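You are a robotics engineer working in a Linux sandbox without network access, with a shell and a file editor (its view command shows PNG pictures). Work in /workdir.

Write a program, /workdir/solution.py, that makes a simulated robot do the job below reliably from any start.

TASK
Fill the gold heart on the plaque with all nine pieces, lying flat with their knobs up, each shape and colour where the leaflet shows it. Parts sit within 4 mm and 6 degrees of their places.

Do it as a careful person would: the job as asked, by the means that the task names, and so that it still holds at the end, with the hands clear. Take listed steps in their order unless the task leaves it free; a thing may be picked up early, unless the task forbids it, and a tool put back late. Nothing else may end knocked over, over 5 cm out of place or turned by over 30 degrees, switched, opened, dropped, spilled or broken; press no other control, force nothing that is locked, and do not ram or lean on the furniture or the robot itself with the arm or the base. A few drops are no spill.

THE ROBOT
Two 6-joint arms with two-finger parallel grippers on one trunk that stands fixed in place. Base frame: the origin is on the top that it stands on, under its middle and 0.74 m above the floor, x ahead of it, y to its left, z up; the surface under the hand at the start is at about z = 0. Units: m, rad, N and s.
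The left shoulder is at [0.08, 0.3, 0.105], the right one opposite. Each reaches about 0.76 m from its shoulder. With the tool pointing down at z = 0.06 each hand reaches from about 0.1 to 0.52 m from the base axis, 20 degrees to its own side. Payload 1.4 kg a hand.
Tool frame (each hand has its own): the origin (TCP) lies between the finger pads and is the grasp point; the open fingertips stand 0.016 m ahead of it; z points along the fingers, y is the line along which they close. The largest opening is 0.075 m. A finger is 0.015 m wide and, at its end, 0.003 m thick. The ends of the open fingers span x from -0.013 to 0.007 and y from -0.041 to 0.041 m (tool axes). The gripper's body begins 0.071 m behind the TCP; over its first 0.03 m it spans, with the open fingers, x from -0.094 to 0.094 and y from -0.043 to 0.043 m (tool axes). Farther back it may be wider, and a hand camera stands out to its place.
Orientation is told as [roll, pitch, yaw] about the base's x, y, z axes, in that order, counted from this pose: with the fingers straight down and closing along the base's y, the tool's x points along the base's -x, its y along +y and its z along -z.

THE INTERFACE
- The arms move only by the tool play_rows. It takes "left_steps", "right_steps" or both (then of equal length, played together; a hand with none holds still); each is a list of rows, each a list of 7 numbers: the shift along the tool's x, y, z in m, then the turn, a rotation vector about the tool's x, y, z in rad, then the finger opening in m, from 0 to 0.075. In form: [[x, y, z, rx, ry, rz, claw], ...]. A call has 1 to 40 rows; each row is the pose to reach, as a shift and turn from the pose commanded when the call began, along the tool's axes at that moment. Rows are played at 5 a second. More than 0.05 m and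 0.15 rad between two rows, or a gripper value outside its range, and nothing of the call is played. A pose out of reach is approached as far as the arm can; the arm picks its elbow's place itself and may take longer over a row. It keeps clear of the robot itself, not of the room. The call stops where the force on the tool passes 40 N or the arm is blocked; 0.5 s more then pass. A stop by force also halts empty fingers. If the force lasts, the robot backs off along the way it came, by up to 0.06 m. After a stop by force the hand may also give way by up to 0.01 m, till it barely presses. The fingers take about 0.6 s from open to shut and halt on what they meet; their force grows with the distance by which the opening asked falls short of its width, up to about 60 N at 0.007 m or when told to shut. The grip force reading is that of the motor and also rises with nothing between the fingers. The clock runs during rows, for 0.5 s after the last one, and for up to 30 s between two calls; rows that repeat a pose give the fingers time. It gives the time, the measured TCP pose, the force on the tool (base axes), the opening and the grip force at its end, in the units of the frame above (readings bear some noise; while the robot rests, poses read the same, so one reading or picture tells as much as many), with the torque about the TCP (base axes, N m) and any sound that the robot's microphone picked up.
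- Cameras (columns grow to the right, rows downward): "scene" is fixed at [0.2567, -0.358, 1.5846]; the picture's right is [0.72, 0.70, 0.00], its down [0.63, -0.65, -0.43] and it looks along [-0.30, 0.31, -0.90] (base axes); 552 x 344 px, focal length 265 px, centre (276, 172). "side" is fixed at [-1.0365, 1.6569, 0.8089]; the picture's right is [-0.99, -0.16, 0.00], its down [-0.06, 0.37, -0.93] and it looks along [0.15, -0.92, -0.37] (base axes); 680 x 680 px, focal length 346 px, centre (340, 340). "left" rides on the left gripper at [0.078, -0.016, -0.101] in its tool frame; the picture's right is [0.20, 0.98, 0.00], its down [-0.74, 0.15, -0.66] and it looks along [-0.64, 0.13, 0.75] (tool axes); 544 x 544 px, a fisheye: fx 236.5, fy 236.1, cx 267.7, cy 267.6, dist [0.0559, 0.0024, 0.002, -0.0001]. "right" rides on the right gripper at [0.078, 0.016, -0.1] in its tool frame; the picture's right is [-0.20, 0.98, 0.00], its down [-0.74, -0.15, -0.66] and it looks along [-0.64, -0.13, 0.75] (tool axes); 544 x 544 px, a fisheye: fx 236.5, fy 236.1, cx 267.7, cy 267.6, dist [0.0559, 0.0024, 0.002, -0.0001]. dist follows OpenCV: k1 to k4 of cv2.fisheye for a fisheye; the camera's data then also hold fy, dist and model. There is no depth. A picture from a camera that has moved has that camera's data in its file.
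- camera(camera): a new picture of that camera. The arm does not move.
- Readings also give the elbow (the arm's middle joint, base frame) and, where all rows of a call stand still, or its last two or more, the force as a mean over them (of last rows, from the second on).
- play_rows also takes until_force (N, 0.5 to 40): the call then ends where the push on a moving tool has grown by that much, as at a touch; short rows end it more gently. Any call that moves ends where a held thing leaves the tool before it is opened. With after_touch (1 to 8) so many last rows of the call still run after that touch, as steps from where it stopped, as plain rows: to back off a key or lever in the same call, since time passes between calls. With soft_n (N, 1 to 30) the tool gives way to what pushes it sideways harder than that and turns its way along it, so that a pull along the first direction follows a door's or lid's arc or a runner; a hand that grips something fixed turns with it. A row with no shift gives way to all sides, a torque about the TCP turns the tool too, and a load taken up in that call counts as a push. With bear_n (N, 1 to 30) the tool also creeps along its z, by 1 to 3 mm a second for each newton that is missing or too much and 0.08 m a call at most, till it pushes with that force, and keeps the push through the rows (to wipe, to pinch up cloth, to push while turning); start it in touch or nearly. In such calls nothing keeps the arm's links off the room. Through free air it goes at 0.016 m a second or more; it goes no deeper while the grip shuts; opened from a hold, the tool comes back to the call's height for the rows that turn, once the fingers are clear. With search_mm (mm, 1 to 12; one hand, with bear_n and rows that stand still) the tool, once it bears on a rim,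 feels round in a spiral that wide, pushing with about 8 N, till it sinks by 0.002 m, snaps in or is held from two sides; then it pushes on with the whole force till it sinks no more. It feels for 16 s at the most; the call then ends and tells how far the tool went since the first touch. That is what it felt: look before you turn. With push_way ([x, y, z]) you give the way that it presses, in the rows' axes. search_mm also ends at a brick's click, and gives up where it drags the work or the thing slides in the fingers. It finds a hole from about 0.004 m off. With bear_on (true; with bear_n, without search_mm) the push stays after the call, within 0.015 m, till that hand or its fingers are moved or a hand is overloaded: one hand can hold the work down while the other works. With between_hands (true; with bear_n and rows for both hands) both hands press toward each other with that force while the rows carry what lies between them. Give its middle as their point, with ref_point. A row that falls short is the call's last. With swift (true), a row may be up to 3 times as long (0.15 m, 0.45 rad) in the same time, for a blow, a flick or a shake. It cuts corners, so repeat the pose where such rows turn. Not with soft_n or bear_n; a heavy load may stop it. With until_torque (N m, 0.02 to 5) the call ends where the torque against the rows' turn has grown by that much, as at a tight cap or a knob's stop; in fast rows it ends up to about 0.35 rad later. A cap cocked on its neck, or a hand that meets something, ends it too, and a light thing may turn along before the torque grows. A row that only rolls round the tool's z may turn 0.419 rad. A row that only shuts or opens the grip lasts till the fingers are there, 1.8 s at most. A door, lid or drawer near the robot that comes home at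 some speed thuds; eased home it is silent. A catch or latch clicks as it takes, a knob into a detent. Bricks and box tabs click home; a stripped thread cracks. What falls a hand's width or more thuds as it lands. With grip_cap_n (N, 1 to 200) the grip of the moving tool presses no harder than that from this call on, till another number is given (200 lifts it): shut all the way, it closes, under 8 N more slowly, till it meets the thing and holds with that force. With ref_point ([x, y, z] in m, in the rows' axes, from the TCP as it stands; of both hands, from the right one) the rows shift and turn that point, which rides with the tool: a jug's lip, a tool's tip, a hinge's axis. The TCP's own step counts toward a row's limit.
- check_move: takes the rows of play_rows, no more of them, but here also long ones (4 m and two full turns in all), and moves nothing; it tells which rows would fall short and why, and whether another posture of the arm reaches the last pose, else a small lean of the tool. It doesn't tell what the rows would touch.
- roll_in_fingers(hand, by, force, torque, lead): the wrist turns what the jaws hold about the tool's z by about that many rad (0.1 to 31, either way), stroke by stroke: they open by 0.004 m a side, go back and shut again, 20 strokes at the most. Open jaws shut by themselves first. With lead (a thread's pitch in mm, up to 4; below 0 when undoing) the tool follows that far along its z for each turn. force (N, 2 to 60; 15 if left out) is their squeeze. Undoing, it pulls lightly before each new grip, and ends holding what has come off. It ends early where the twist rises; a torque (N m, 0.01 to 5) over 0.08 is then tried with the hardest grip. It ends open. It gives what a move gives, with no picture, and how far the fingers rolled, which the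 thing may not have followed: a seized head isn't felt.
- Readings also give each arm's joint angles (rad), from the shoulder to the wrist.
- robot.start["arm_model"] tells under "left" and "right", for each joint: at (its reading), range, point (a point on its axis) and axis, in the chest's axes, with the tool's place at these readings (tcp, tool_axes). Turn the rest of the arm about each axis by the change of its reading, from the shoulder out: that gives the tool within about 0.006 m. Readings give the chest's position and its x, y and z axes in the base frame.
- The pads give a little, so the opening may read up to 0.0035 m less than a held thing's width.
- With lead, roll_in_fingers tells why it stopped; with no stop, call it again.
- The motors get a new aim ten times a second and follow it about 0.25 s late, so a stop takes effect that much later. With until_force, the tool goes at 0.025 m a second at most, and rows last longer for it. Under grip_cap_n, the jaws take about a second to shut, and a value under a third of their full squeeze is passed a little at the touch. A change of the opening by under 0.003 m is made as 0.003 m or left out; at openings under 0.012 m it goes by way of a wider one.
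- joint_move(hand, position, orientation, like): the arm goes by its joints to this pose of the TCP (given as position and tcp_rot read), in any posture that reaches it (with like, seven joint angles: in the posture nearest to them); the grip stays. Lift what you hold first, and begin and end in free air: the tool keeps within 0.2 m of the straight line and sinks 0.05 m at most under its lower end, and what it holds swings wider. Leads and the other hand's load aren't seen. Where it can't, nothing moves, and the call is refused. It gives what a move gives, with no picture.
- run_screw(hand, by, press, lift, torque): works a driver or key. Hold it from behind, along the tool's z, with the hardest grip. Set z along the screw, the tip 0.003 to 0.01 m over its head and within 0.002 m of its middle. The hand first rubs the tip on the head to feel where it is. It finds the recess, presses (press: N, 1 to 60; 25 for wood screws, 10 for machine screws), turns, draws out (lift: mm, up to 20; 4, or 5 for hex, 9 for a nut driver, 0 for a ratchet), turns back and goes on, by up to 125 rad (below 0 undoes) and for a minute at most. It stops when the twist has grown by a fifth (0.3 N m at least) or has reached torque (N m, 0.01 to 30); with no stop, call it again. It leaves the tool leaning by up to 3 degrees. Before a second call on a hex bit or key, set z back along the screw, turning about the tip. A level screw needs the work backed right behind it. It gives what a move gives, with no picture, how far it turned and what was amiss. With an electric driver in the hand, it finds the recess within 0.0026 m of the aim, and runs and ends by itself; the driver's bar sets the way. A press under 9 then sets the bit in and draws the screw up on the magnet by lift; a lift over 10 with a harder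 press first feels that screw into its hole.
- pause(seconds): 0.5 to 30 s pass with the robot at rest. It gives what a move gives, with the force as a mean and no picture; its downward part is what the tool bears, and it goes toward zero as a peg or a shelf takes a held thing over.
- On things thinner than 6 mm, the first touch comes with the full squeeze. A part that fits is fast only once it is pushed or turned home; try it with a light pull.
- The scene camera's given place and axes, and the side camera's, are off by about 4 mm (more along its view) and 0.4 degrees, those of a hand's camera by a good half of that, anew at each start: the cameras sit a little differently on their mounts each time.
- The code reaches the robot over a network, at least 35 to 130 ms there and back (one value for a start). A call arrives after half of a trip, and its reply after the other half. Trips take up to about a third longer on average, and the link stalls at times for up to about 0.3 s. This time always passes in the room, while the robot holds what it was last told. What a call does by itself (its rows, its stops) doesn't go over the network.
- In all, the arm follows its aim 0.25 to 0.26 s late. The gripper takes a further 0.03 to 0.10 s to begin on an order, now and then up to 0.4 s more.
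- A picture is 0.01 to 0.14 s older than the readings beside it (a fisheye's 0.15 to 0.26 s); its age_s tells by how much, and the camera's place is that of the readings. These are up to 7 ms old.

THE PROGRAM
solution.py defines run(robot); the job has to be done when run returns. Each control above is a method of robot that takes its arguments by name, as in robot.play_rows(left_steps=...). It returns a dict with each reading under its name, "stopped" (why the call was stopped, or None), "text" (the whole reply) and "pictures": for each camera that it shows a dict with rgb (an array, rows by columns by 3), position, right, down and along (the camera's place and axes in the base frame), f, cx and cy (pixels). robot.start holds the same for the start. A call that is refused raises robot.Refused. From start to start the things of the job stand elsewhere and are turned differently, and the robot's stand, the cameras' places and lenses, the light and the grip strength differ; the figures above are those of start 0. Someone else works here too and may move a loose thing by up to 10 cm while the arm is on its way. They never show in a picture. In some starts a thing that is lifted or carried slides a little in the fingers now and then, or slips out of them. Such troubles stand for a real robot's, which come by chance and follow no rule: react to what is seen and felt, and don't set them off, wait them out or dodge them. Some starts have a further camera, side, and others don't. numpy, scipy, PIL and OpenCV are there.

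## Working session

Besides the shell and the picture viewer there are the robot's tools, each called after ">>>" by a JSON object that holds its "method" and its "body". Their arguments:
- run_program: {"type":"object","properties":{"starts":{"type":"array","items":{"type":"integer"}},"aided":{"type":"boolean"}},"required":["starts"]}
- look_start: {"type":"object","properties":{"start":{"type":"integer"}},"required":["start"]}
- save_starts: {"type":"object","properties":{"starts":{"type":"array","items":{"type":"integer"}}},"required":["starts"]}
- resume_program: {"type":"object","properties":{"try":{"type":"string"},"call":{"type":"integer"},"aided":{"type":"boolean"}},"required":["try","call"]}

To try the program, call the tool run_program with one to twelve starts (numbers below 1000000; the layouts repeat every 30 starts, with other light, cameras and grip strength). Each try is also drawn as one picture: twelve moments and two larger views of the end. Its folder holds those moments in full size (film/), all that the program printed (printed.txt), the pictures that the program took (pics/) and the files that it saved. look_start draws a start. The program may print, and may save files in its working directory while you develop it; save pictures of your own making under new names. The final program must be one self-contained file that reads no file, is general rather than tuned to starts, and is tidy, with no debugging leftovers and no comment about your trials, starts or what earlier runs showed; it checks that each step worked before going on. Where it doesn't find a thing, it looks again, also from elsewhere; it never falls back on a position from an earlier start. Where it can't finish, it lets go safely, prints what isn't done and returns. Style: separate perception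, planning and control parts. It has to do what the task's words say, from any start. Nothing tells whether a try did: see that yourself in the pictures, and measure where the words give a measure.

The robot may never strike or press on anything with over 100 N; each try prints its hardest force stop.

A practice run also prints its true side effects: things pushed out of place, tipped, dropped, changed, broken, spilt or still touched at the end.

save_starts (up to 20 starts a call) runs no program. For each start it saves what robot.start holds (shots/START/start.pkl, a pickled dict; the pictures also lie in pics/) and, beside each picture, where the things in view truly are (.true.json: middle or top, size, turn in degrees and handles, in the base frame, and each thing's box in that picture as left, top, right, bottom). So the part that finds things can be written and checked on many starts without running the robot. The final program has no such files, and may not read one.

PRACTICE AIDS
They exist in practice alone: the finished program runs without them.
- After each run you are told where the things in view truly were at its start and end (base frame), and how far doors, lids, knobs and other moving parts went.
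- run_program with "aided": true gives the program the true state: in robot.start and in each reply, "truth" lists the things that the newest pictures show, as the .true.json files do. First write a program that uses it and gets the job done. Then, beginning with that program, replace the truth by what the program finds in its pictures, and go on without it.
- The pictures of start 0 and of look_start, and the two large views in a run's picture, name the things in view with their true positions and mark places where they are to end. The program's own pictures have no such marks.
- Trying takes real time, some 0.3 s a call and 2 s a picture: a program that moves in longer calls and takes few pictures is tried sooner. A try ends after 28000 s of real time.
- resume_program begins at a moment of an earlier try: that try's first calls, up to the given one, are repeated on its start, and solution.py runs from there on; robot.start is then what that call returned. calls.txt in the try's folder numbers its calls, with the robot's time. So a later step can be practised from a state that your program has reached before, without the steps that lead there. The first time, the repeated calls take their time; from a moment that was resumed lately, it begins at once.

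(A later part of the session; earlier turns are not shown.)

```bash
cd /workdir && cat src/p3_planning.py src/p4_control.py
```

```text
# ======================================================================================
# Planning
# ======================================================================================

Transfer = namedtuple('Transfer', 'side grasp spot cost')
AZIMUTH, SHOULDER, ELBOW, PITCH, SWING, ROLL = range(6)
JOINT_MARGIN = np.array([0.1, 0.1, 0.1, 0.07, 0.1, 0.1])
LEAST_ELBOW = 0.3
PAD = np.array([-0.001, 0.0, 0.008])    # the point between the pads that goes on the knob's axis
TIP_GAP = 0.003                         # between the fingertips and the plate
PICK_OPENING, RELEASE_OPENING = 0.028, 0.020
CARRY_HEIGHT = 0.062                    # of a piece's underside
GRASP_YAWS, GRASP_LEANS = np.radians(np.arange(0, 360, 15)), np.radians([-32, -24, -16, -8, 0, 10, 20])


class Kinematics:
    """One arm. Its joints count from a pose with all links upright and the tool along them."""

    def __init__(self, start, side):
        model, real = start['arm_model'][side], [0, 1, 3, 4, 5, 6]
        points, axes = np.array(model['point'])[real] + start['chest position'], np.array(model['axis'])[real]
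        tool = pose(np.array(model['tool_axes']).T, np.add(model['tcp'], start['chest position']))
        wrist = points[4] + axes[4] * ((points[3] - points[4]) @ axes[4])
        self.base = points[0, :2]
        self.shoulder = norm(points[1, :2] - self.base), points[1, 2]
        self.links = norm(np.diff([*points[1:4], wrist], axis=0))
        self.hand = shift(*-apply(inv(tool), wrist[None])[0])
        joints = self.joints(tool)
        spins = self.jacobian(joints, tool)[3:].T @ tool[:3, :3].T
        ends = np.array(model['range'])[real] - np.array(model['at'])[real, None]
        self.low, self.high = np.sort(joints[:, None] + np.sign((spins * axes).sum(1))[:, None] * ends).T

    def tool(self, joints):
        q = np.moveaxis(joints, -1, 0)
        result = shift(*self.base, 0) @ turn(2, q[AZIMUTH]) @ shift(self.shoulder[0], 0, self.shoulder[1])
        for angle, link in zip(q[SHOULDER:SWING], self.links):
            result = result @ turn(1, angle) @ shift(0, 0, link)
        return result @ turn(0, q[SWING]) @ turn(2, q[ROLL]) @ self.hand

    def joints(self, tool):
        """The joints for a tool pose or an array of them; beyond the reach, the elbow comes out straight."""
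        wrist = tool @ inv(self.hand)
        offset = wrist[..., :2, 3] - self.base
        azimuth = np.arctan2(offset[..., 1], offset[..., 0])
        r = turn(2, -azimuth) @ wrist
        pitch = np.arctan2(r[..., 0, 2], r[..., 2, 2]) % (2 * np.pi)
        upper, fore, last = self.links
        out = norm(offset) - self.shoulder[0] - last * np.sin(pitch)
        up = wrist[..., 2, 3] - self.shoulder[1] - last * np.cos(pitch)
        elbow = np.arccos(np.clip((out ** 2 + up ** 2 - upper ** 2 - fore ** 2) / (2 * upper * fore), -1, 1))
        shoulder = np.arctan2(out, up) - np.arctan2(fore * np.sin(elbow), upper + fore * np.cos(elbow))
        return np.stack([azimuth, shoulder, elbow, pitch - shoulder - elbow,
                         -np.arcsin(np.clip(r[..., 1, 2], -1, 1)), np.arctan2(r[..., 1, 0], r[..., 1, 1])], -1)

    def jacobian(self, joints, frame):
        """How a frame that rides with the tool moves, in its own axes, for each joint."""
        grip = inv(self.tool(joints)) @ frame
        return np.array([untwist(inv(frame) @ t @ grip) for t in self.tool(joints + 1e-5 * np.eye(6))]).T / 1e-5

    def allows(self, joints, share=1.0):
        inside = (joints > self.low + share * JOINT_MARGIN) & (joints < self.high - share * JOINT_MARGIN)
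        return inside.all(-1) & (joints[..., ELBOW] > share * LEAST_ELBOW)

    def sweep(self, start, end, t):
        """Tool poses between two sets of joints: the wrist swings round the base, and what is level stays so."""
        ends = np.array([start, end])
        tools = self.tool(ends)
        radius = norm((tools @ inv(self.hand))[:, :2, 3] - self.base)
        headings = ends[:, AZIMUTH] - ends[:, ROLL]
        first, last = turn(2, -headings) @ tools
        lean = Rotation.from_matrix(first[:3, :3].T @ last[:3, :3]).as_rotvec()
        azimuth, radius, heading, height = (a + t * (b - a) for a, b in
                                            (ends[:, AZIMUTH], radius, headings, tools[:, 2, 3]))
        result = turn(2, heading)
        result[:, :3, :3] = result[:, :3, :3] @ first[:3, :3] @ Rotation.from_rotvec(t[:, None] * lean).as_matrix()
        result[:, :2, 3] = self.base + radius[:, None] * np.c_[np.cos(azimuth), np.sin(azimuth)]
        result = result @ self.hand
        result[:, 2, 3] = height
        return result


def hand_points(opening):
    """Points on the fingers' lower parts and on the hand's body, in the tool frame."""
    corners = np.concatenate([finger_corners(opening, side)[:4] for side in (-1, 1)])
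    backs = (corners[:, 1] + corners[:, 2]) / 2
    slants = np.concatenate([np.linspace(c[0, 2], c[2, 2], 7) for c in (corners[:4], corners[4:])])
    body = [(x, y, z) for x, z in ((-0.094, -0.071), (0.094, -0.085), (-0.094, -0.13), (0.1, -0.13))
            for y in (-0.045, 0, 0.045)]
    return np.r_[corners.reshape(-1, 3), backs, slants, body]


class Scene:
    """What is known of the things on the table."""

    def __init__(self):
        self.mat = None         # its middle
        self.plaque = None
        self.loose = {}         # piece: pose in the base frame
        self.seated = {}        # piece: pose in the plaque's frame

    def others(self, piece):
        """The poses of the other pieces in the base frame."""
        poses = {**self.loose, **{other: self.plaque @ placed for other, placed in self.seated.items()}}
        return {other: placed for other, placed in poses.items() if other is not piece}

    def leaflet_gap(self, points):
        """The leaflet leans back from just behind the mat."""
        if self.mat is None:
            return np.ones(points.shape[:-1])
        ahead = self.mat[0] + MAT_HALF[0] + LEAFLET_GAP - points[..., 0]
        gap = ahead * np.cos(LEAFLET_LEAN) + points[..., 2] * np.sin(LEAFLET_LEAN)
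        return np.maximum(gap, np.abs(points[..., 1] - self.mat[1]) - 0.3)

    def plaque_gap(self, points):
        local = apply(inv(self.plaque), points)
        return np.maximum(np.abs(local[..., :2]).max(-1) - PLAQUE_HALF, local[..., 2] - PLATE)

    def clearance(self, points, piece):
        """For each set of points, how near it comes to the plaque and to the knobs of the other pieces."""
        gap = self.plaque_gap(points).min(-1) + 0.004
        for placed in self.others(piece).values():
            if norm(points[..., 0, :2] - placed[:2, 3]).min() < 0.16:
                local = apply(inv(placed), points)
                knob = np.maximum(np.hypot(local[..., 0], local[..., 1]) - KNOB_RADIUS, local[..., 2] - KNOB_TOP)
                gap = np.minimum(gap, knob.min(-1))
        return gap

    def free_spots(self, piece):
        """Places on the mat where the piece can lie, turned any way."""
        axes = [np.linspace(-half + 0.035, half - 0.035, int(half / 0.014)) for half in MAT_HALF]
        spots = at_height(self.mat + np.stack(np.meshgrid(*axes), -1).reshape(-1, 2), MAT_TOP)
        gap = np.minimum(self.plaque_gap(spots), self.leaflet_gap(spots))
        for other, placed in self.others(piece).items():
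            gap = np.minimum(gap, other.distance(apply(inv(placed), spots)))
        return spots[gap > piece.radius + 0.012]


def grasp_pose(yaw, lean):
    """The tool's pose in a piece's frame, holding the knob."""
    tips = FINGER[0, 1:3] - PAD[0]
    depth = (FINGER[0, 0] - PAD[2]) * np.cos(lean) + np.maximum(*(-x * np.sin(lean) for x in tips))
    return turn(2, yaw) @ shift(0, 0, PLATE + TIP_GAP + depth) @ turn(1, lean) @ TOOL_DOWN @ shift(*-PAD)


def raised(tool, height):
    return shift(0, 0, height) @ tool


def post_gap(arm, points):
    """For each set of points, how near it comes to the arm's own foot or to the trunk."""
    return np.minimum(norm(points[..., :2] - arm.kinematics.base) - 0.06, norm(points[..., :2]) - 0.07).min(-1)


def pose_costs(arm, scene, piece, placed, grasps, fine=False):
    """How awkward it is for an arm to hold a piece there with each grasp; infinite where it can't."""
    tools = placed @ grasps
    joints = arm.joints_for(tools)
    lifted = arm.joints_for(raised(tools, np.maximum(CARRY_HEIGHT - placed[..., 2, 3], 0.02)))
    fits = arm.kinematics.allows(joints) & arm.kinematics.allows(lifted)
    costs = np.full(fits.shape, np.inf)
    if fits.any():
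        points = apply(tools[fits], hand_points(RELEASE_OPENING if fine else PICK_OPENING))
        room = np.minimum(scene.clearance(points, piece), scene.leaflet_gap(points).min(-1) - 0.006)
        room = np.minimum(room, 0.3 * post_gap(arm, points))
        stretch = np.maximum(1.0 - joints[fits][:, ELBOW], 0) / 0.5
        lean = tilt_of(tools[fits] @ TOOL_DOWN) / 0.4
        cost = (3 if fine else 1) * (stretch ** 2 + lean ** 2) + (np.maximum(0.007 - room, 0) / 0.003) ** 2
        costs[fits] = np.where(room > 0, cost + 0.2 * joints[fits][:, ROLL] ** 2, np.inf)
    return costs


def usable(arm, scene, piece, placed, grasp, fine=False):
    return np.isfinite(pose_costs(arm, scene, piece, placed, grasp[None], fine)[0])


def slot_poses(scene, piece):
    return [scene.plaque @ piece.slot @ turn(2, 2 * np.pi * k / piece.symmetry) for k in range(piece.symmetry)]


def plan_transfer(arms, scene, piece, shunned=()):
    """The next move of a loose piece: into the heart (spot None), or to a spot from where that is easier."""
    start = scene.loose[piece]
    grasps = grasp_pose(GRASP_YAWS[:, None], GRASP_LEANS)
    picks = {side: pose_costs(arm, scene, piece, start, grasps) for side, arm in arms.items()}
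    for side, tool in shunned:
        moves = inv(tool) @ start @ grasps
        picks[side] += 5 * ((norm(moves[..., :3, 3]) < 0.03) & (np.trace(moves, axis1=-2, axis2=-1) > 3.85))
    places = {side: np.min([pose_costs(arm, scene, piece, slot, grasps, True) for slot in slot_poses(scene, piece)], 0)
              for side, arm in arms.items()}

    def best(side, costs, spot):
        index = np.unravel_index(costs.argmin(), costs.shape)
        return Transfer(side, grasps[index], spot, costs[index])

    plans = [best(side, picks[side] + places[side], None) for side in arms]
    detour = 4.0
    if min(plan.cost for plan in plans) > detour + min(costs.min() for costs in places.values()):
        count = len(GRASP_YAWS)
        turned = (np.arange(count)[:, None] + np.arange(count)) % count
        spots = scene.free_spots(piece)
        rests = {side: pose_costs(arm, scene, piece, shift(*spots.T)[:, None, None], grasps)[:, turned]
                 for side, arm in arms.items()}
        onward = np.min([(rests[side] + places[side]).min((2, 3)) for side in arms], 0)
        distance = norm(spots[:, :2] - scene.plaque[:2, 3])[:, None]
        onward = np.minimum(onward, 40 + 40 * distance) + 3 * distance + detour
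        for side in arms if len(spots) else ():
            totals = (rests[side] + picks[side]).min((2, 3)) + onward
            spot, yaw = np.unravel_index(totals.argmin(), totals.shape)
            plans.append(best(side, rests[side][spot, yaw] + picks[side] + onward[spot, yaw],
                              planar(*spots[spot], GRASP_YAWS[yaw])))
    plan = min(plans, key=lambda plan: plan.cost)
    return plan if np.isfinite(plan.cost) else None


def play_in_heart(piece, poses, neighbours):
    """The least gap between the piece, at each of these poses on the plaque, and the rim or a neighbour."""
    points = apply(poses, at_height(piece.outline, 0))
    folded = np.stack([np.abs(points[..., 0]), points[..., 1]], -1) - HEART_TIP - (UNIT, 3 * UNIT)
    in_lobe = folded.sum(-1) > 0
    gap = LOBE + RIM_INNER - np.where(in_lobe, norm(folded), (folded[..., 0] - folded[..., 1]) / np.sqrt(2))
    cusp = np.array([[0, HEART_TIP[1] + 4 * UNIT + RIM_INNER * np.sqrt(2), 0]])
    back = inv(poses)
    gap = np.minimum(gap.min(-1), piece.distance(apply(back, cusp))[..., 0])
    for other, placed in neighbours.items():
        theirs = apply(placed, at_height(other.outline, 0))
        near = piece.distance(apply(inv(piece.slot), theirs)) < 0.008
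        facing = other.distance(apply(inv(placed) @ piece.slot, at_height(piece.outline, 0))) < 0.008
        if near.any() and facing.any():
            gap = np.minimum(gap, piece.distance(apply(back, theirs[near])).min(-1))
            gap = np.minimum(gap, other.distance(apply(inv(placed), points[..., facing, :])).min(-1))
    return gap


def plan_entry(piece, neighbours):
    """Where on the plaque the piece goes down with most play, that play, and where it lies once backed home."""
    offsets = np.arange(-15, 16) * 0.0002
    x, y, yaw = np.stack(np.meshgrid(offsets, offsets, (0,) if piece.nudge is not None else (-0.01, 0, 0.01)), -1).reshape(-1, 3).T
    poses = piece.slot @ planar(x, y, 0, yaw)
    play = play_in_heart(piece, poses, neighbours)
    entry = (np.minimum(play, 0.0016) - 0.05 * np.hypot(x, y) - 0.004 * np.abs(yaw)).argmax()
    if piece.nudge is None:
        return poses[entry], play[entry], poses[entry]
    backed = np.where((play >= min(0, play[entry])) & (yaw == yaw[entry]), np.c_[x, y] @ piece.nudge, -1)
    return poses[entry], play[entry], poses[backed.argmax()]


def in_place(piece, placed):
    """Whether a piece, posed in the plaque's frame, lies flat in its place."""
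    error = inv(piece.slot) @ placed
    period = 2 * np.pi / piece.symmetry
    return (norm(error[:2, 3]) < 0.0037 and abs((yaw_of(error) + period / 2) % period - period / 2) < 0.09
            and abs(error[2, 3]) < 0.0022 and tilt_of(error) < 0.06)


def viewpoint(arm, scene, target, distance, heading=0.0):
    """A tool pose whose camera sees the target clear of the fingers, as steeply as the arm allows; or None."""
    outward = np.subtract(target[:2], arm.kinematics.base)
    bearing = np.arctan2(outward[1], outward[0])
    leans, turns = np.meshgrid(np.arange(0, 0.75, 0.05), heading * np.linspace(1, 0, 5))
    tools = turn(2, bearing) @ turn(1, -leans.ravel()) @ turn(2, turns.ravel()) @ TOOL_DOWN
    sight = tools[:, :3, :3] @ np.array([-np.sin(0.25), 0, np.cos(0.25)])
    tools = shift(*(target - distance * sight).T) @ tools @ shift(*-arm.mount[:3, 3])
    points = apply(tools, hand_points(OPEN))
    joints = arm.joints_for(tools)
    fits = arm.kinematics.allows(joints) & (joints[:, ELBOW] > 0.6) & (points[..., 2].min(1) > 0.065)
    fits &= (scene.leaflet_gap(points).min(1) > 0.03) & (post_gap(arm, points) > 0.01)
    return tools[fits.argmax()] if fits.any() else None


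def calibrate(arms, sightings):
    """Sets the arms' joint zeros so that all sightings show one level plaque at its known height."""
    def misses(x):
        plaque = inv(planar(x[12], x[13], FLOOR, x[14]))
        zeros = dict(zip(arms, x[:12].reshape(2, 6)))
        poses = [plaque @ arms[side].kinematics.tool(joints + zeros[side]) @ seen for side, joints, seen in sightings]
        noise = (0.002, 0.002, 0.001, 0.004, 0.004, 0.01)
        return np.concatenate([untwist(placed) / noise for placed in poses] + [x[:12] / 0.035])

    side, joints, seen = sightings[-1]
    last = arms[side].kinematics.tool(joints) @ seen
    x = np.r_[np.zeros(12), last[:2, 3], yaw_of(last)]
    for loss in ('soft_l1', 'cauchy'):
        x = least_squares(misses, x, loss=loss, f_scale=2.0, x_scale=0.01).x
    for arm, zeros in zip(arms.values(), x[:12].reshape(2, 6)):
        arm.zeros = zeros


# ======================================================================================
# Control
# ======================================================================================

Shot = namedtuple('Shot', 'picture joints opening')
FRICTION = np.array([0.005, 0.020, 0.014, 0.011, 0.013, 0.012])     # by how much each joint trails its command
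BACK_OFF = np.array([0.007, -0.016, -0.014, 0.014, 0.012, 0.016])


class Halted(Exception):
    """An arm did not play all its rows."""


class Arm:
    """Moves an arm so that its joints, and not just their commands, end where they should."""

    def __init__(self, robot, side, scene):
        self.robot, self.side, self.scene = robot, side, scene
        self.kinematics = Kinematics(robot.start, side)
        self._read(robot.start)
        self.command, self.opening = self.joints, OPEN
        self.zeros = np.zeros(6)
        self.lag = np.c_[np.zeros(6), FRICTION]     # per joint: steady offset and friction
        self.lag_doubt = np.square(FRICTION)[:, None, None] * np.diag([0.5, 0.1])
        picture = robot.start['pictures'][side]
        axes = Rotation.from_matrix(np.array([picture['right'], picture['down'], picture['along']]).T).as_matrix()
        self.mount = inv(self.tool()) @ pose(axes, picture['position'])
        self.grey = mat_colour(picture)

    def _read(self, reply):
        rotation = Rotation.from_euler('xyz', reply[self.side + '_tcp_rot']).as_matrix()
        self.joints = self.kinematics.joints(pose(rotation, reply[self.side + '_position']) @ TOOL_DOWN)
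        self.width = reply[self.side + '_gripper_width']

    def tool(self, joints=None):
        return self.kinematics.tool((self.joints if joints is None else joints) + self.zeros)

    def joints_for(self, tool):
        return self.kinematics.joints(tool) - self.zeros

    def shoot(self):
        shot = Shot(self.robot.camera(camera=self.side)['pictures'][self.side], self.joints, self.width)
        if self.grey is None:
            self.grey = mat_colour(shot.picture)
        return shot

    def view(self, shot=None):
        shot = shot or self.shoot()
        grey = np.full(3, 170.0) if self.grey is None else self.grey
        return View(shot.picture, grey, self.tool(shot.joints), self.mount, shot.opening)

    def _play(self, commands):
        steps = []
        for start, end in zip([self.command, *commands], commands):
            move = untwist(inv(self.kinematics.tool(start)) @ self.kinematics.tool(end))
            count = int(max(norm(move[:3]) / 0.04, norm(move[3:]) / 0.135, np.abs(end - start).max() / 0.25)) + 1
            steps += list(np.linspace(start, end, count + 1)[1:])
        for first in range(0, len(steps), 40):
            batch = np.array(steps[first:first + 40])
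            moves = inv(self.kinematics.tool(self.command)) @ self.kinematics.tool(batch)
            rows = [[*untwist(move).tolist(), self.opening] for move in moves]
            reply = self.robot.play_rows(**{self.side + '_steps': rows})
            self._read(reply)
            self.command = batch[-1]
            trouble = reply['stopped'] or next((reply[key] for key in reply if 'out of reach' in key), None)
            if trouble:
                self.command = self.joints - self.lag[:, 0]
                self.lag_doubt[:, 0, 0] += np.square(FRICTION)
                raise Halted(f'{self.side} arm: {trouble}')

    def follow(self, path, free=True):
        """Leads each moving joint by its friction. In free air, it learns from where the joints came to rest."""
        path = np.array(path)
        steps = np.diff(np.r_[[self.joints], path], axis=0)
        ways = np.clip(steps / 0.0003, -1, 1)
        commands = path - self.lag[:, 0] + ways * self.lag[:, 1]
        commands = np.clip(commands, self.kinematics.low + 0.01, self.kinematics.high - 0.01)
        commands[:, ELBOW] = np.maximum(commands[:, ELBOW], 0.1)
        start = self.joints
        self._play([*commands, commands[-1], commands[-1]])
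        self.lag_doubt += (np.square(FRICTION)[:, None, None] * np.diag([0.1, 0.03])
                           * min(norm(self.joints - start) + 0.02, 1))
        if free:
            last_run = np.abs((steps * np.cumprod((ways * ways[-1] > 0)[::-1], 0)[::-1]).sum(0))
            for joint in np.flatnonzero((last_run > 0.7 * FRICTION) & (np.abs(ways[-1]) == 1)):
                self._learn(joint, ways[-1, joint])

    def _learn(self, joint, way):
        effect, doubt = np.array([1, -way]), self.lag_doubt[joint]
        gain = doubt @ effect / (effect @ doubt @ effect + (0.12 * FRICTION[joint]) ** 2)
        self.lag[joint] += gain * (self.joints[joint] - self.command[joint] - effect @ self.lag[joint])
        self.lag[joint, 1] = np.clip(self.lag[joint, 1], 0.4 * FRICTION[joint], 2 * FRICTION[joint])
        doubt -= np.outer(gain, effect @ doubt)

    def _leg(self, start, end, pace, load):
        """Joints along the way from one pose to the next, kept off the leaflet."""
        tools = self.kinematics.tool(np.array([start, end]))
        span = max(norm(tools[1, :3, 3] - tools[0, :3, 3]) / pace, np.abs(end - start).max() / (4 * pace))
        t = np.linspace(0, 1, int(span) + 3)
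        tools = self.kinematics.sweep(start + self.zeros, end + self.zeros, t + 0.4 * t * (1 - t) * (2 * t - 1))
        gap = self.scene.leaflet_gap(apply(tools, np.r_[hand_points(self.opening), load])).min(1)
        wanted = np.minimum(0.03, min(gap[0], gap[-1]) + 0.2 * np.minimum(t, 1 - t))
        return list(self.joints_for(shift(-1.2 * np.maximum(wanted - gap, 0), 0, 0) @ tools)[1:])

    def glide(self, tools, pace=0.008, load=np.zeros((0, 3)), free=True):
        """Goes through these tool poses at `pace` metres a row."""
        ends = [self.joints] + [self.joints_for(tool) for tool in tools]
        self.follow([q for start, end in zip(ends, ends[1:]) for q in self._leg(start, end, pace, load)], free)

    def travel(self, goal, load=np.zeros((0, 3))):
        """Rises till the hand and its load (points in the tool frame) clear all knobs, and crosses to the goal."""
        def cleared(tool):
            lowest = apply(tool, np.r_[hand_points(self.opening), load])[:, 2].min()
            return raised(tool, max(CARRY_HEIGHT - lowest, 0))

        stops = [self.tool(), cleared(self.tool()), cleared(goal)]
        stops = [stop for last, stop in zip(stops, stops[1:]) if np.abs(stop - last).max() > 0.004]
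        if stops and np.abs(stops[-1] - goal).max() <= 0.004:
            stops.pop()
        self.glide(stops + [goal], 0.025, load)

    def settle(self, goal, which=slice(None)):
        """Backs the chosen joints off and brings them to the goal, always from the same side."""
        end, away = self.joints.copy(), np.zeros(6)
        end[which], away[which] = goal[which], BACK_OFF[which]
        self.follow([(self.joints + end) / 2 + away / 2] + [end + share * away for share in (1, 0.66, 0.33, 0)])

    def shoulder_arc(self, joints, height):
        """The joints after the shoulder alone has raised the tool by that much."""
        result = joints.copy()
        goal = self.tool(joints)[2, 3] + height
        for _ in range(3):
            position = self.tool(result)[:3, 3]
            lever = norm(position[:2] - self.kinematics.base) - self.kinematics.shoulder[0]
            result[SHOULDER] += (position[2] - goal) / lever
        return result

    def dip(self, height, rows):
        """Raises or lowers the tool with the shoulder alone, which keeps it truest to its line."""
        self.follow(np.linspace(self.joints, self.shoulder_arc(self.joints, height), rows + 1)[1:], free=False)

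    def set_fingers(self, opening):
        """Relaxes the joints where they stand, and opens or shuts the fingers."""
        self.opening = opening
        self.follow([self.joints] * 3, free=False)

    def holds_knob(self):
        return 2 * KNOB_RADIUS - 0.005 < self.width < 2 * KNOB_RADIUS + 0.003 and self.opening == 0
```

```bash
cd /workdir && cat src/p5_task.py src/dev.py rv.py
```

```text
# ======================================================================================
# The job
# ======================================================================================

HOVER = 0.006           # above the rim, for the last lining up
LOOK_DISTANCE = 0.235


class Setback(Exception):
    """A step did not work; the job goes on from what is seen next."""


def note(*words):
    """Progress report."""
    print(*words)


class Job:
    def __init__(self, robot):
        self.scene = Scene()
        self.arms = {side: Arm(robot, side, self.scene) for side in ('left', 'right')}
        self.parked = set()
        self.shunned = []

    # ---- Looking around

    def overview(self, arm, outward):
        """A high pose near the arm's foot that looks over the table, turned that far toward the arm's own side."""
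        azimuth = outward * np.sign(arm.kinematics.base[1])
        return planar(*arm.kinematics.base, 0, azimuth) @ shift(0.26, 0, 0.2) @ turn(1, -0.5) @ TOOL_DOWN

    def park(self, arm):
        if arm.side not in self.parked:
            arm.opening = OPEN
            arm.travel(self.overview(arm, 0.3))
            self.parked.add(arm.side)

    def use(self, side):
        """The arm of that side, with the other one out of its way."""
        self.park(self.arms['right' if side == 'left' else 'left'])
        self.parked.discard(side)
        return self.arms[side]

    def look_at(self, arm, target, heading=0.0, distance=LOOK_DISTANCE):
        tool = viewpoint(arm, self.scene, target, distance, heading)
        if tool is None:
            return None
        self.use(arm.side)
        arm.opening = OPEN
        arm.travel(tool)
        return arm.shoot()

    def survey(self):
        """Calibrates the arms and their cameras, and finds the mat, the plaque and the pieces."""
        scene, shots, sightings = self.scene, [], []

        def sight(arm, shot):
            shots.append((arm, shot))
            view = arm.view(shot)
            fit = find_plaque(view, scene.plaque, {})
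            if fit:
                scene.plaque = levelled(fit.pose, FLOOR)
                sightings.append((arm.side, shot.joints, inv(view.tool) @ fit.pose))

        def map_mat():
            mat = find_mat([arm.view(shot) for arm, shot in shots])
            scene.mat = scene.mat if mat is None else mat

        for arm in self.arms.values():
            taken = []
            for outward in (-0.75, -0.25, 0.3):
                arm.travel(self.overview(arm, outward))
                taken.append(arm.shoot())
            self.parked.add(arm.side)
            offsets = [offset for offset in (find_fingers(arm.view(shot)) for shot in taken) if offset is not None]
            if offsets:
                arm.mount = shift(*-np.median(offsets, 0)) @ arm.mount
            for shot in taken:
                sight(arm, shot)
        map_mat()
        if scene.plaque is None:
            self.search(PLAQUE)
        for arm in self.arms.values():
            for heading in (-1.0, 0.0, 1.0):
                shot = self.look_at(arm, scene.plaque[:3, 3], heading)
                if shot:
                    sight(arm, shot)
        if sightings:
            calibrate(self.arms, sightings)
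        map_mat()
        if scene.mat is None:
            raise Setback('the mat was not found')
        best = {}
        for arm, shot in shots:
            view = arm.view(shot)
            self.see_plaque(view)
            for piece in PIECES:
                fit = find_piece(view, piece, None, scene.plaque)
                merit = fit and fit.quality + 0.3 * fit.seen - norm(fit.pose[:3, 3] - view.camera[:3, 3])
                if fit and merit > best.get(piece, -1):
                    best[piece], scene.loose[piece] = merit, at_rest(fit.pose)

    def search(self, thing):
        """Looks over the whole table, starting near where the thing was last, till it is found."""
        scene = self.scene
        last = self.last_seen.get(thing, shift(0.35, 0, 0))[:3, 3]
        targets = [np.array([x, y, MAT_TOP]) for x in (0.2, 0.33, 0.46) for y in np.arange(-0.45, 0.56, 0.2)]
        targets = [np.r_[last[:2], MAT_TOP]] * 2 + sorted(targets, key=lambda target: norm(target - last))
        for number, target in enumerate(targets):
            for arm in sorted(self.arms.values(), key=lambda arm: norm(target[:2] - arm.kinematics.base)):
                shot = self.look_at(arm, target, (0.0, 0.9, -0.9)[number % 3])
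                if shot:
                    view = arm.view(shot)
                    found = self.see_plaque(view)
                    if thing is not PLAQUE:
                        self.see_loose(view)
                        found = thing in scene.loose
                    if found:
                        return
                    break
        raise Setback(f'the {thing.name} was not found')

    last_seen = {}

    def see_plaque(self, view, mask=None):
        """Updates the plaque from a view; gives its pose as that view has it, or None."""
        fit = find_plaque(view, self.scene.plaque, self.scene.seated, mask)
        if fit:
            self.scene.plaque = self.last_seen[PLAQUE] = levelled(fit.pose, FLOOR)
        return fit and fit.pose

    def see_loose(self, view, held=None):
        """Updates the loose pieces from a view, and forgets those that are no longer where they were."""
        scene = self.scene
        for piece in PIECES:
            if piece in scene.seated or piece is held:
                continue
            expected = scene.loose.get(piece)
            if expected is not None and not in_plain_view(view, piece, expected):
                continue
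            fit = find_piece(view, piece, expected, scene.plaque)
            if fit:
                scene.loose[piece] = self.last_seen[piece] = at_rest(fit.pose)
            elif expected is not None:
                self.last_seen[piece] = scene.loose.pop(piece)

    def see_seated(self, view, plaque, mask):
        """Measures the pieces in the heart anew; gives those that show well."""
        knobs = [apply(plaque @ placed, KNOB) for placed in self.scene.seated.values()]
        mask = np.maximum(mask, view.hiding(knobs))
        measured = {}
        for piece, placed in self.scene.seated.items():
            fit = find_seated(view, piece, plaque @ placed, mask)
            if fit:
                measured[piece] = self.scene.seated[piece] = levelled(inv(plaque) @ fit.pose, 0)
        return measured

    # ---- Taking a piece

    def pick(self, arm, piece, grasp):
        """Takes the piece by its knob and lifts it; gives its pose in the tool frame."""
        scene = self.scene
        planned = scene.loose[piece]
        arm.opening = OPEN
        arm.travel(raised(planned @ grasp, max(CARRY_HEIGHT - planned[2, 3] - 0.01, 0.03)))
        view = arm.view()
        self.see_loose(view, piece)
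        fit = find_piece(view, piece, planned, scene.plaque)
        self.last_seen[piece] = scene.loose.pop(piece)
        if not fit:
            raise Setback(f'the {piece.name} is not where it was')
        placed = scene.loose[piece] = turned_like(piece, at_rest(fit.pose), planned)
        change = untwist(inv(planned) @ placed)
        if norm(change[:3]) > 0.02 or norm(change[3:]) > 0.15 or not usable(arm, scene, piece, placed, grasp):
            raise Setback(f'the {piece.name} needs another grasp')
        arm.opening = PICK_OPENING
        for attempt in range(4):
            arm.glide([placed @ shift(0, 0, height) @ grasp for height in ((0.006, 0) if attempt else (0.026, 0))],
                      0.005, free=False)
            view = arm.view()
            fit = refine(view, piece, placed, LOOSELY, (8, 5, 3, 2))
            if fit.quality < 0.6 or fit.seen < 0.2:
                self.last_seen[piece] = scene.loose.pop(piece)
                raise Setback(f'the {piece.name} is not under the hand')
            placed = scene.loose[piece] = at_rest(fit.pose)
            miss = apply(inv(placed @ grasp) @ view.tool, PAD[None])[0] - PAD
            note('grasp miss', miss * 1e3)
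            if abs(miss[0]) < 0.0025 and abs(miss[1]) < 0.0035 and -0.0025 < miss[2] < 0.0035:
                break
        arm.set_fingers(0.0)
        self.last_seen[piece] = scene.loose.pop(piece)
        if not arm.holds_knob():
            raise Setback(f'the fingers did not shut on the knob of the {piece.name}')
        grip = inv(view.tool) @ placed
        arm.glide([raised(arm.tool(), max(CARRY_HEIGHT - placed[2, 3], 0.03))], 0.012)
        return self.see_held(arm, arm.view(), piece, grip)

    def see_held(self, arm, view, piece, grip):
        self.last_seen[piece] = view.tool @ grip
        fit = arm.holds_knob() and find_held(view, piece, view.tool @ grip)
        if not fit:
            raise Setback(f'the {piece.name} is not in the fingers')
        return inv(view.tool) @ fit.pose

    # ---- Putting a piece down

    def let_go(self, arm):
        arm.set_fingers(RELEASE_OPENING)
        arm.dip(0.02, 4)

    def put_down(self, arm, piece, grip, spot):
        """Lays the held piece on the mat."""
        load = apply(grip, piece.body)
        arm.travel(raised(spot, CARRY_HEIGHT - MAT_TOP) @ inv(grip), load)
        view = arm.view()
        grip = self.see_held(arm, view, piece, grip)
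        arm.glide([raised(spot, height) @ inv(grip) for height in (0.02, -0.004)], 0.005, load, free=False)
        self.let_go(arm)
        self.scene.loose[piece] = spot

    def sight_over_heart(self, arm, piece, grip):
        """The plaque's pose and the grip, both from one new picture."""
        view = arm.view()
        grip = self.see_held(arm, view, piece, grip)
        mask = view.hiding([apply(view.tool @ grip, body) for body in (piece.body, KNOB)])
        plaque = self.see_plaque(view, mask)
        if plaque is None:
            raise Setback('the plaque is not where it was')
        return view, mask, plaque, grip

    def insert(self, arm, piece, grip):
        """Carries the held piece to its place in the heart, seats it and lets go."""
        scene = self.scene
        slots = slot_poses(scene, piece)
        costs = [pose_costs(arm, scene, piece, slot, inv(grip)[None], True)[0] for slot in slots]
        grip = grip @ turn(2, -2 * np.pi * np.argmin(costs) / piece.symmetry)
        for _ in range(3):
            over = raised(scene.plaque @ piece.slot, CARRY_HEIGHT - FLOOR)
            arm.travel(over @ inv(grip), apply(grip, piece.body))
            view, mask, plaque, grip = self.sight_over_heart(arm, piece, grip)
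            if norm((plaque @ piece.slot - over)[:2, 3]) < 0.015:
                break
        self.see_seated(view, plaque, mask)
        entry, play, home = plan_entry(piece, scene.seated)
        note('entry', untwist(inv(piece.slot) @ entry) * 1e3, 'play', play * 1e3)
        arm.glide([plaque @ raised(entry, height) @ inv(grip) for height in (0.028, PLATE + HOVER + 0.004)], 0.006)
        for attempt in range(4):
            plaque, grip = self.line_up(arm, piece, grip, entry, play)
            arm.dip(-(inv(plaque) @ arm.tool() @ grip)[2, 3] - 0.004, 8)
            _, _, plaque, grip = self.sight_over_heart(arm, piece, grip)
            placed = inv(plaque) @ arm.tool() @ grip
            note('down', untwist(inv(entry) @ placed) * 1e3)
            if placed[2, 3] < 0.003:
                break
            arm.dip(HOVER + 0.003, 3)
        if piece.nudge is not None:
            goal = shift(*0.0015 * piece.nudge, placed[2, 3]) @ home
            arm.glide([plaque @ goal @ inv(grip)], 0.001, free=False)
            note('nudged', untwist(inv(home) @ inv(plaque) @ arm.tool() @ grip) * 1e3)
        self.let_go(arm)
        scene.seated[piece] = levelled(home, 0)
        arm.opening = OPEN
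        arm.glide([raised(arm.tool(), 0.015)])
        view = arm.view()
        plaque = self.see_plaque(view)
        if plaque is not None:
            measured = self.see_seated(view, plaque, view.hidden)
            note('seated', {p.name: (untwist(inv(p.slot) @ m) * 1e3)[[0, 1, 5]] for p, m in measured.items()})

    def line_up(self, arm, piece, grip, entry, play):
        """Brings the held piece to where a dip of the shoulder takes it cleanly into its hole."""
        def play_at_rim():
            placed = inv(plaque) @ arm.tool() @ grip
            lowest = apply(placed, piece.body)[:, 2].min()
            crossing = inv(plaque) @ arm.tool(arm.shoulder_arc(arm.joints, PLATE - lowest)) @ grip
            note('   crossing', untwist(inv(entry) @ crossing) * 1e3, 'from', lowest * 1e3)
            return play_in_heart(piece, levelled(crossing, 0), self.scene.seated) if lowest > PLATE + 0.001 else -1

        wanted = 0.5 * play
        for look in range(8):
            _, _, plaque, grip = self.sight_over_heart(arm, piece, grip)
            note('  look')
            if look and play_at_rim() > wanted - 0.0001:
                break
            flat = arm.joints_for(plaque @ raised(entry, PLATE) @ inv(grip))
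            goal = arm.shoulder_arc(flat, HOVER)
            for _ in range(6):
                arm.settle(goal)
                if play_at_rim() > wanted:
                    break
            wanted *= 0.85
        return plaque, grip

    # ---- The whole

    def advance(self, piece):
        """One move of a piece toward its place."""
        if piece not in self.scene.loose:
            self.search(piece)
        plan = plan_transfer(self.arms, self.scene, piece, self.shunned)
        if plan is None:
            raise Setback(f'no hand can take the {piece.name}')
        note(piece.name, plan.side, 'spot', None if plan.spot is None else plan.spot[:2, 3], 'cost', plan.cost)
        arm = self.use(plan.side)
        grip = self.pick(arm, piece, plan.grasp)
        if plan.spot is None:
            self.insert(arm, piece, grip)
        else:
            self.put_down(arm, piece, grip, plan.spot)

    def run(self):
        self.survey()
        for piece in PIECES:
            for _ in range(5):
                try:
                    self.advance(piece)
                except (Setback, Halted) as trouble:
                    note('SETBACK', trouble)
                    for arm in self.arms.values():
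                        if arm.opening == 0:
                            self.let_go(arm)
                if piece in self.scene.seated:
                    break
        for arm in self.arms.values():
            self.park(arm)


def run(robot):
    Job(robot).run()


# ---------------------------------------------------------------- development hooks
import pickle, time, traceback
np.set_printoptions(precision=1, suppress=True, linewidth=220)
LOG = dict(shots=[], moves=[], events=[])
STATE = dict(calls=0, truth=None, time=0)


class Spy:
    def __init__(self, robot):
        self._robot, self.start, self.Refused = robot, robot.start, robot.Refused

    def __getattr__(self, name):
        def call(**kw):
            reply = getattr(self._robot, name)(**kw)
            STATE['calls'] += 1
            STATE['time'] = reply.get('time_s', STATE['time'])
            if reply.get('truth'):
                STATE['truth'] = reply['truth']
            if reply.get('stopped'):
                note('STOPPED', reply['text'][:400])
            return reply
        return call


def note(*words):
    print(f"[{STATE['calls']} p{len(LOG['shots'])} {STATE['time']:.0f}s]", *[round(float(w), 2) if isinstance(w, float) else w for w in words])


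_shoot, _follow = Arm.shoot, Arm.follow


def shoot(self):
    shot = _shoot(self)
    picture = dict(shot.picture)
    del picture['rgb']
    scene = self.scene
    LOG['shots'].append(dict(side=self.side, picture=picture, joints=shot.joints, opening=shot.opening, zeros=self.zeros, mount=self.mount,
                             grey=self.grey, truth=STATE['truth'], call=STATE['calls'], plaque=scene.plaque,
                             loose={p.name: t for p, t in scene.loose.items()}, seated={p.name: t for p, t in scene.seated.items()}))
    return shot


def follow(self, path, free=True):
    start, lag = self.joints, self.lag.copy()
    try:
        _follow(self, path, free)
    finally:
        LOG['moves'].append(dict(side=self.side, start=start, path=np.array(path), command=self.command, end=self.joints, lag=lag, free=free,
                                 call=STATE['calls'], width=self.width, opening=self.opening))


Arm.shoot, Arm.follow = shoot, follow
_see_held = Job.see_held


def see_held(self, arm, view, piece, grip):
    new = _see_held(self, arm, view, piece, grip)
    note('      held change', untwist(inv(grip) @ new) * 1e3)
    LOG['events'].append(('held', len(LOG['shots']) - 1, piece.name, new))
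    return new


Job.see_held = see_held


def run(robot):
    began = time.time()
    job = Job(Spy(robot))
    try:
        job.run()
    except Exception:
        print(traceback.format_exc())
    note('zeros', [arm.zeros * 1e3 for arm in job.arms.values()], 'real', time.time() - began, 'cpu', time.process_time())
    LOG['start'] = {k: v for k, v in robot.start.items() if k != 'pictures'}
    pickle.dump(LOG, open('log.pkl', 'wb'))
import pickle,glob,sys,importlib
from core import *
from mont import mont
np.set_printoptions(precision=1,suppress=True,linewidth=220)
BY={p.name:p for p in PIECES}
class Run:
    def __init__(s,name):
        s.dir=glob.glob(f'/workdir/runs/{name}*')[0];s.log=pickle.load(open(s.dir+'/log.pkl','rb'));s.shots=s.log['shots']
        fs=sorted(glob.glob(s.dir+'/pics/*.png'),key=lambda f:int(f.split('/')[-1].split('_')[0]));s.files=[f for f in fs if not f.split('/')[-1].startswith('000')][-len(s.shots):]
        s.kin={d:Kinematics(s.log['start'],d) for d in('left','right')}
        s.held={e[1]:(BY[e[2]],e[3]) for e in s.log['events'] if e[0]=='held'}
    def rgb(s,i): return cv2.imread(s.files[i])[...,::-1]
    def view(s,i,final=True):
        h=s.shots[i];c=[x for x in s.shots if x['side']==h['side']][-1] if final else h
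        v=View({**h['picture'],'rgb':s.rgb(i)},c['grey'],s.kin[h['side']].tool(h['joints']+c['zeros']),c['mount'],h['opening']);v.raw=s.rgb(i);return v
def canvas(v,sc): return cv2.resize(np.ascontiguousarray(v.raw[...,::-1]),None,fx=sc,fy=sc,interpolation=cv2.INTER_CUBIC)
def dots(im,px,sc,col,r=14):
    for p in px: cv2.circle(im,tuple(np.round(((p+0.5)*sc-0.5)*16).astype(int).tolist()),r,col,-1,cv2.LINE_AA,4)
def crop(im,c,sc,h):
    c=np.clip((np.array(c)*sc).astype(int),h,544*sc-h);return im[c[1]-h:c[1]+h,c[0]-h:c[0]+h].copy()
def label(im,t): cv2.putText(im,str(t),(4,18),0,0.6,(0,0,0),4);cv2.putText(im,str(t),(4,18),0,0.6,(255,255,255),1);return im
def showfit(v,p,T,clear=True,sc=6,h=330,mask=None,tag=''):
    im=canvas(v,sc);mask=v.hidden if mask is None else mask;m2=mask.copy();v.cover(m2,apply(T,KNOB))
    for m in (trace(v,p.edges,T,2,m2,clear),trace(v,KNOB_EDGES,T,2,mask,True,False)):
        ms=misses_of(v,m,T);w=m.weights>0
        dots(im,v.project(apply(T,m.points))[m.counted|w],sc,(255,255,255),14)
        dots(im,m.pixels[w&(np.abs(ms)<0.8)],sc,(0,255,0),20);dots(im,m.pixels[w&(np.abs(ms)>=0.8)],sc,(0,0,255),28)
    return label(crop(im,v.project(apply(T,np.array([[0,0,PLATE]])))[0],sc,h),tag)
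def grid(ims,n,out='v/a.png'): mont(ims,n,out)
```

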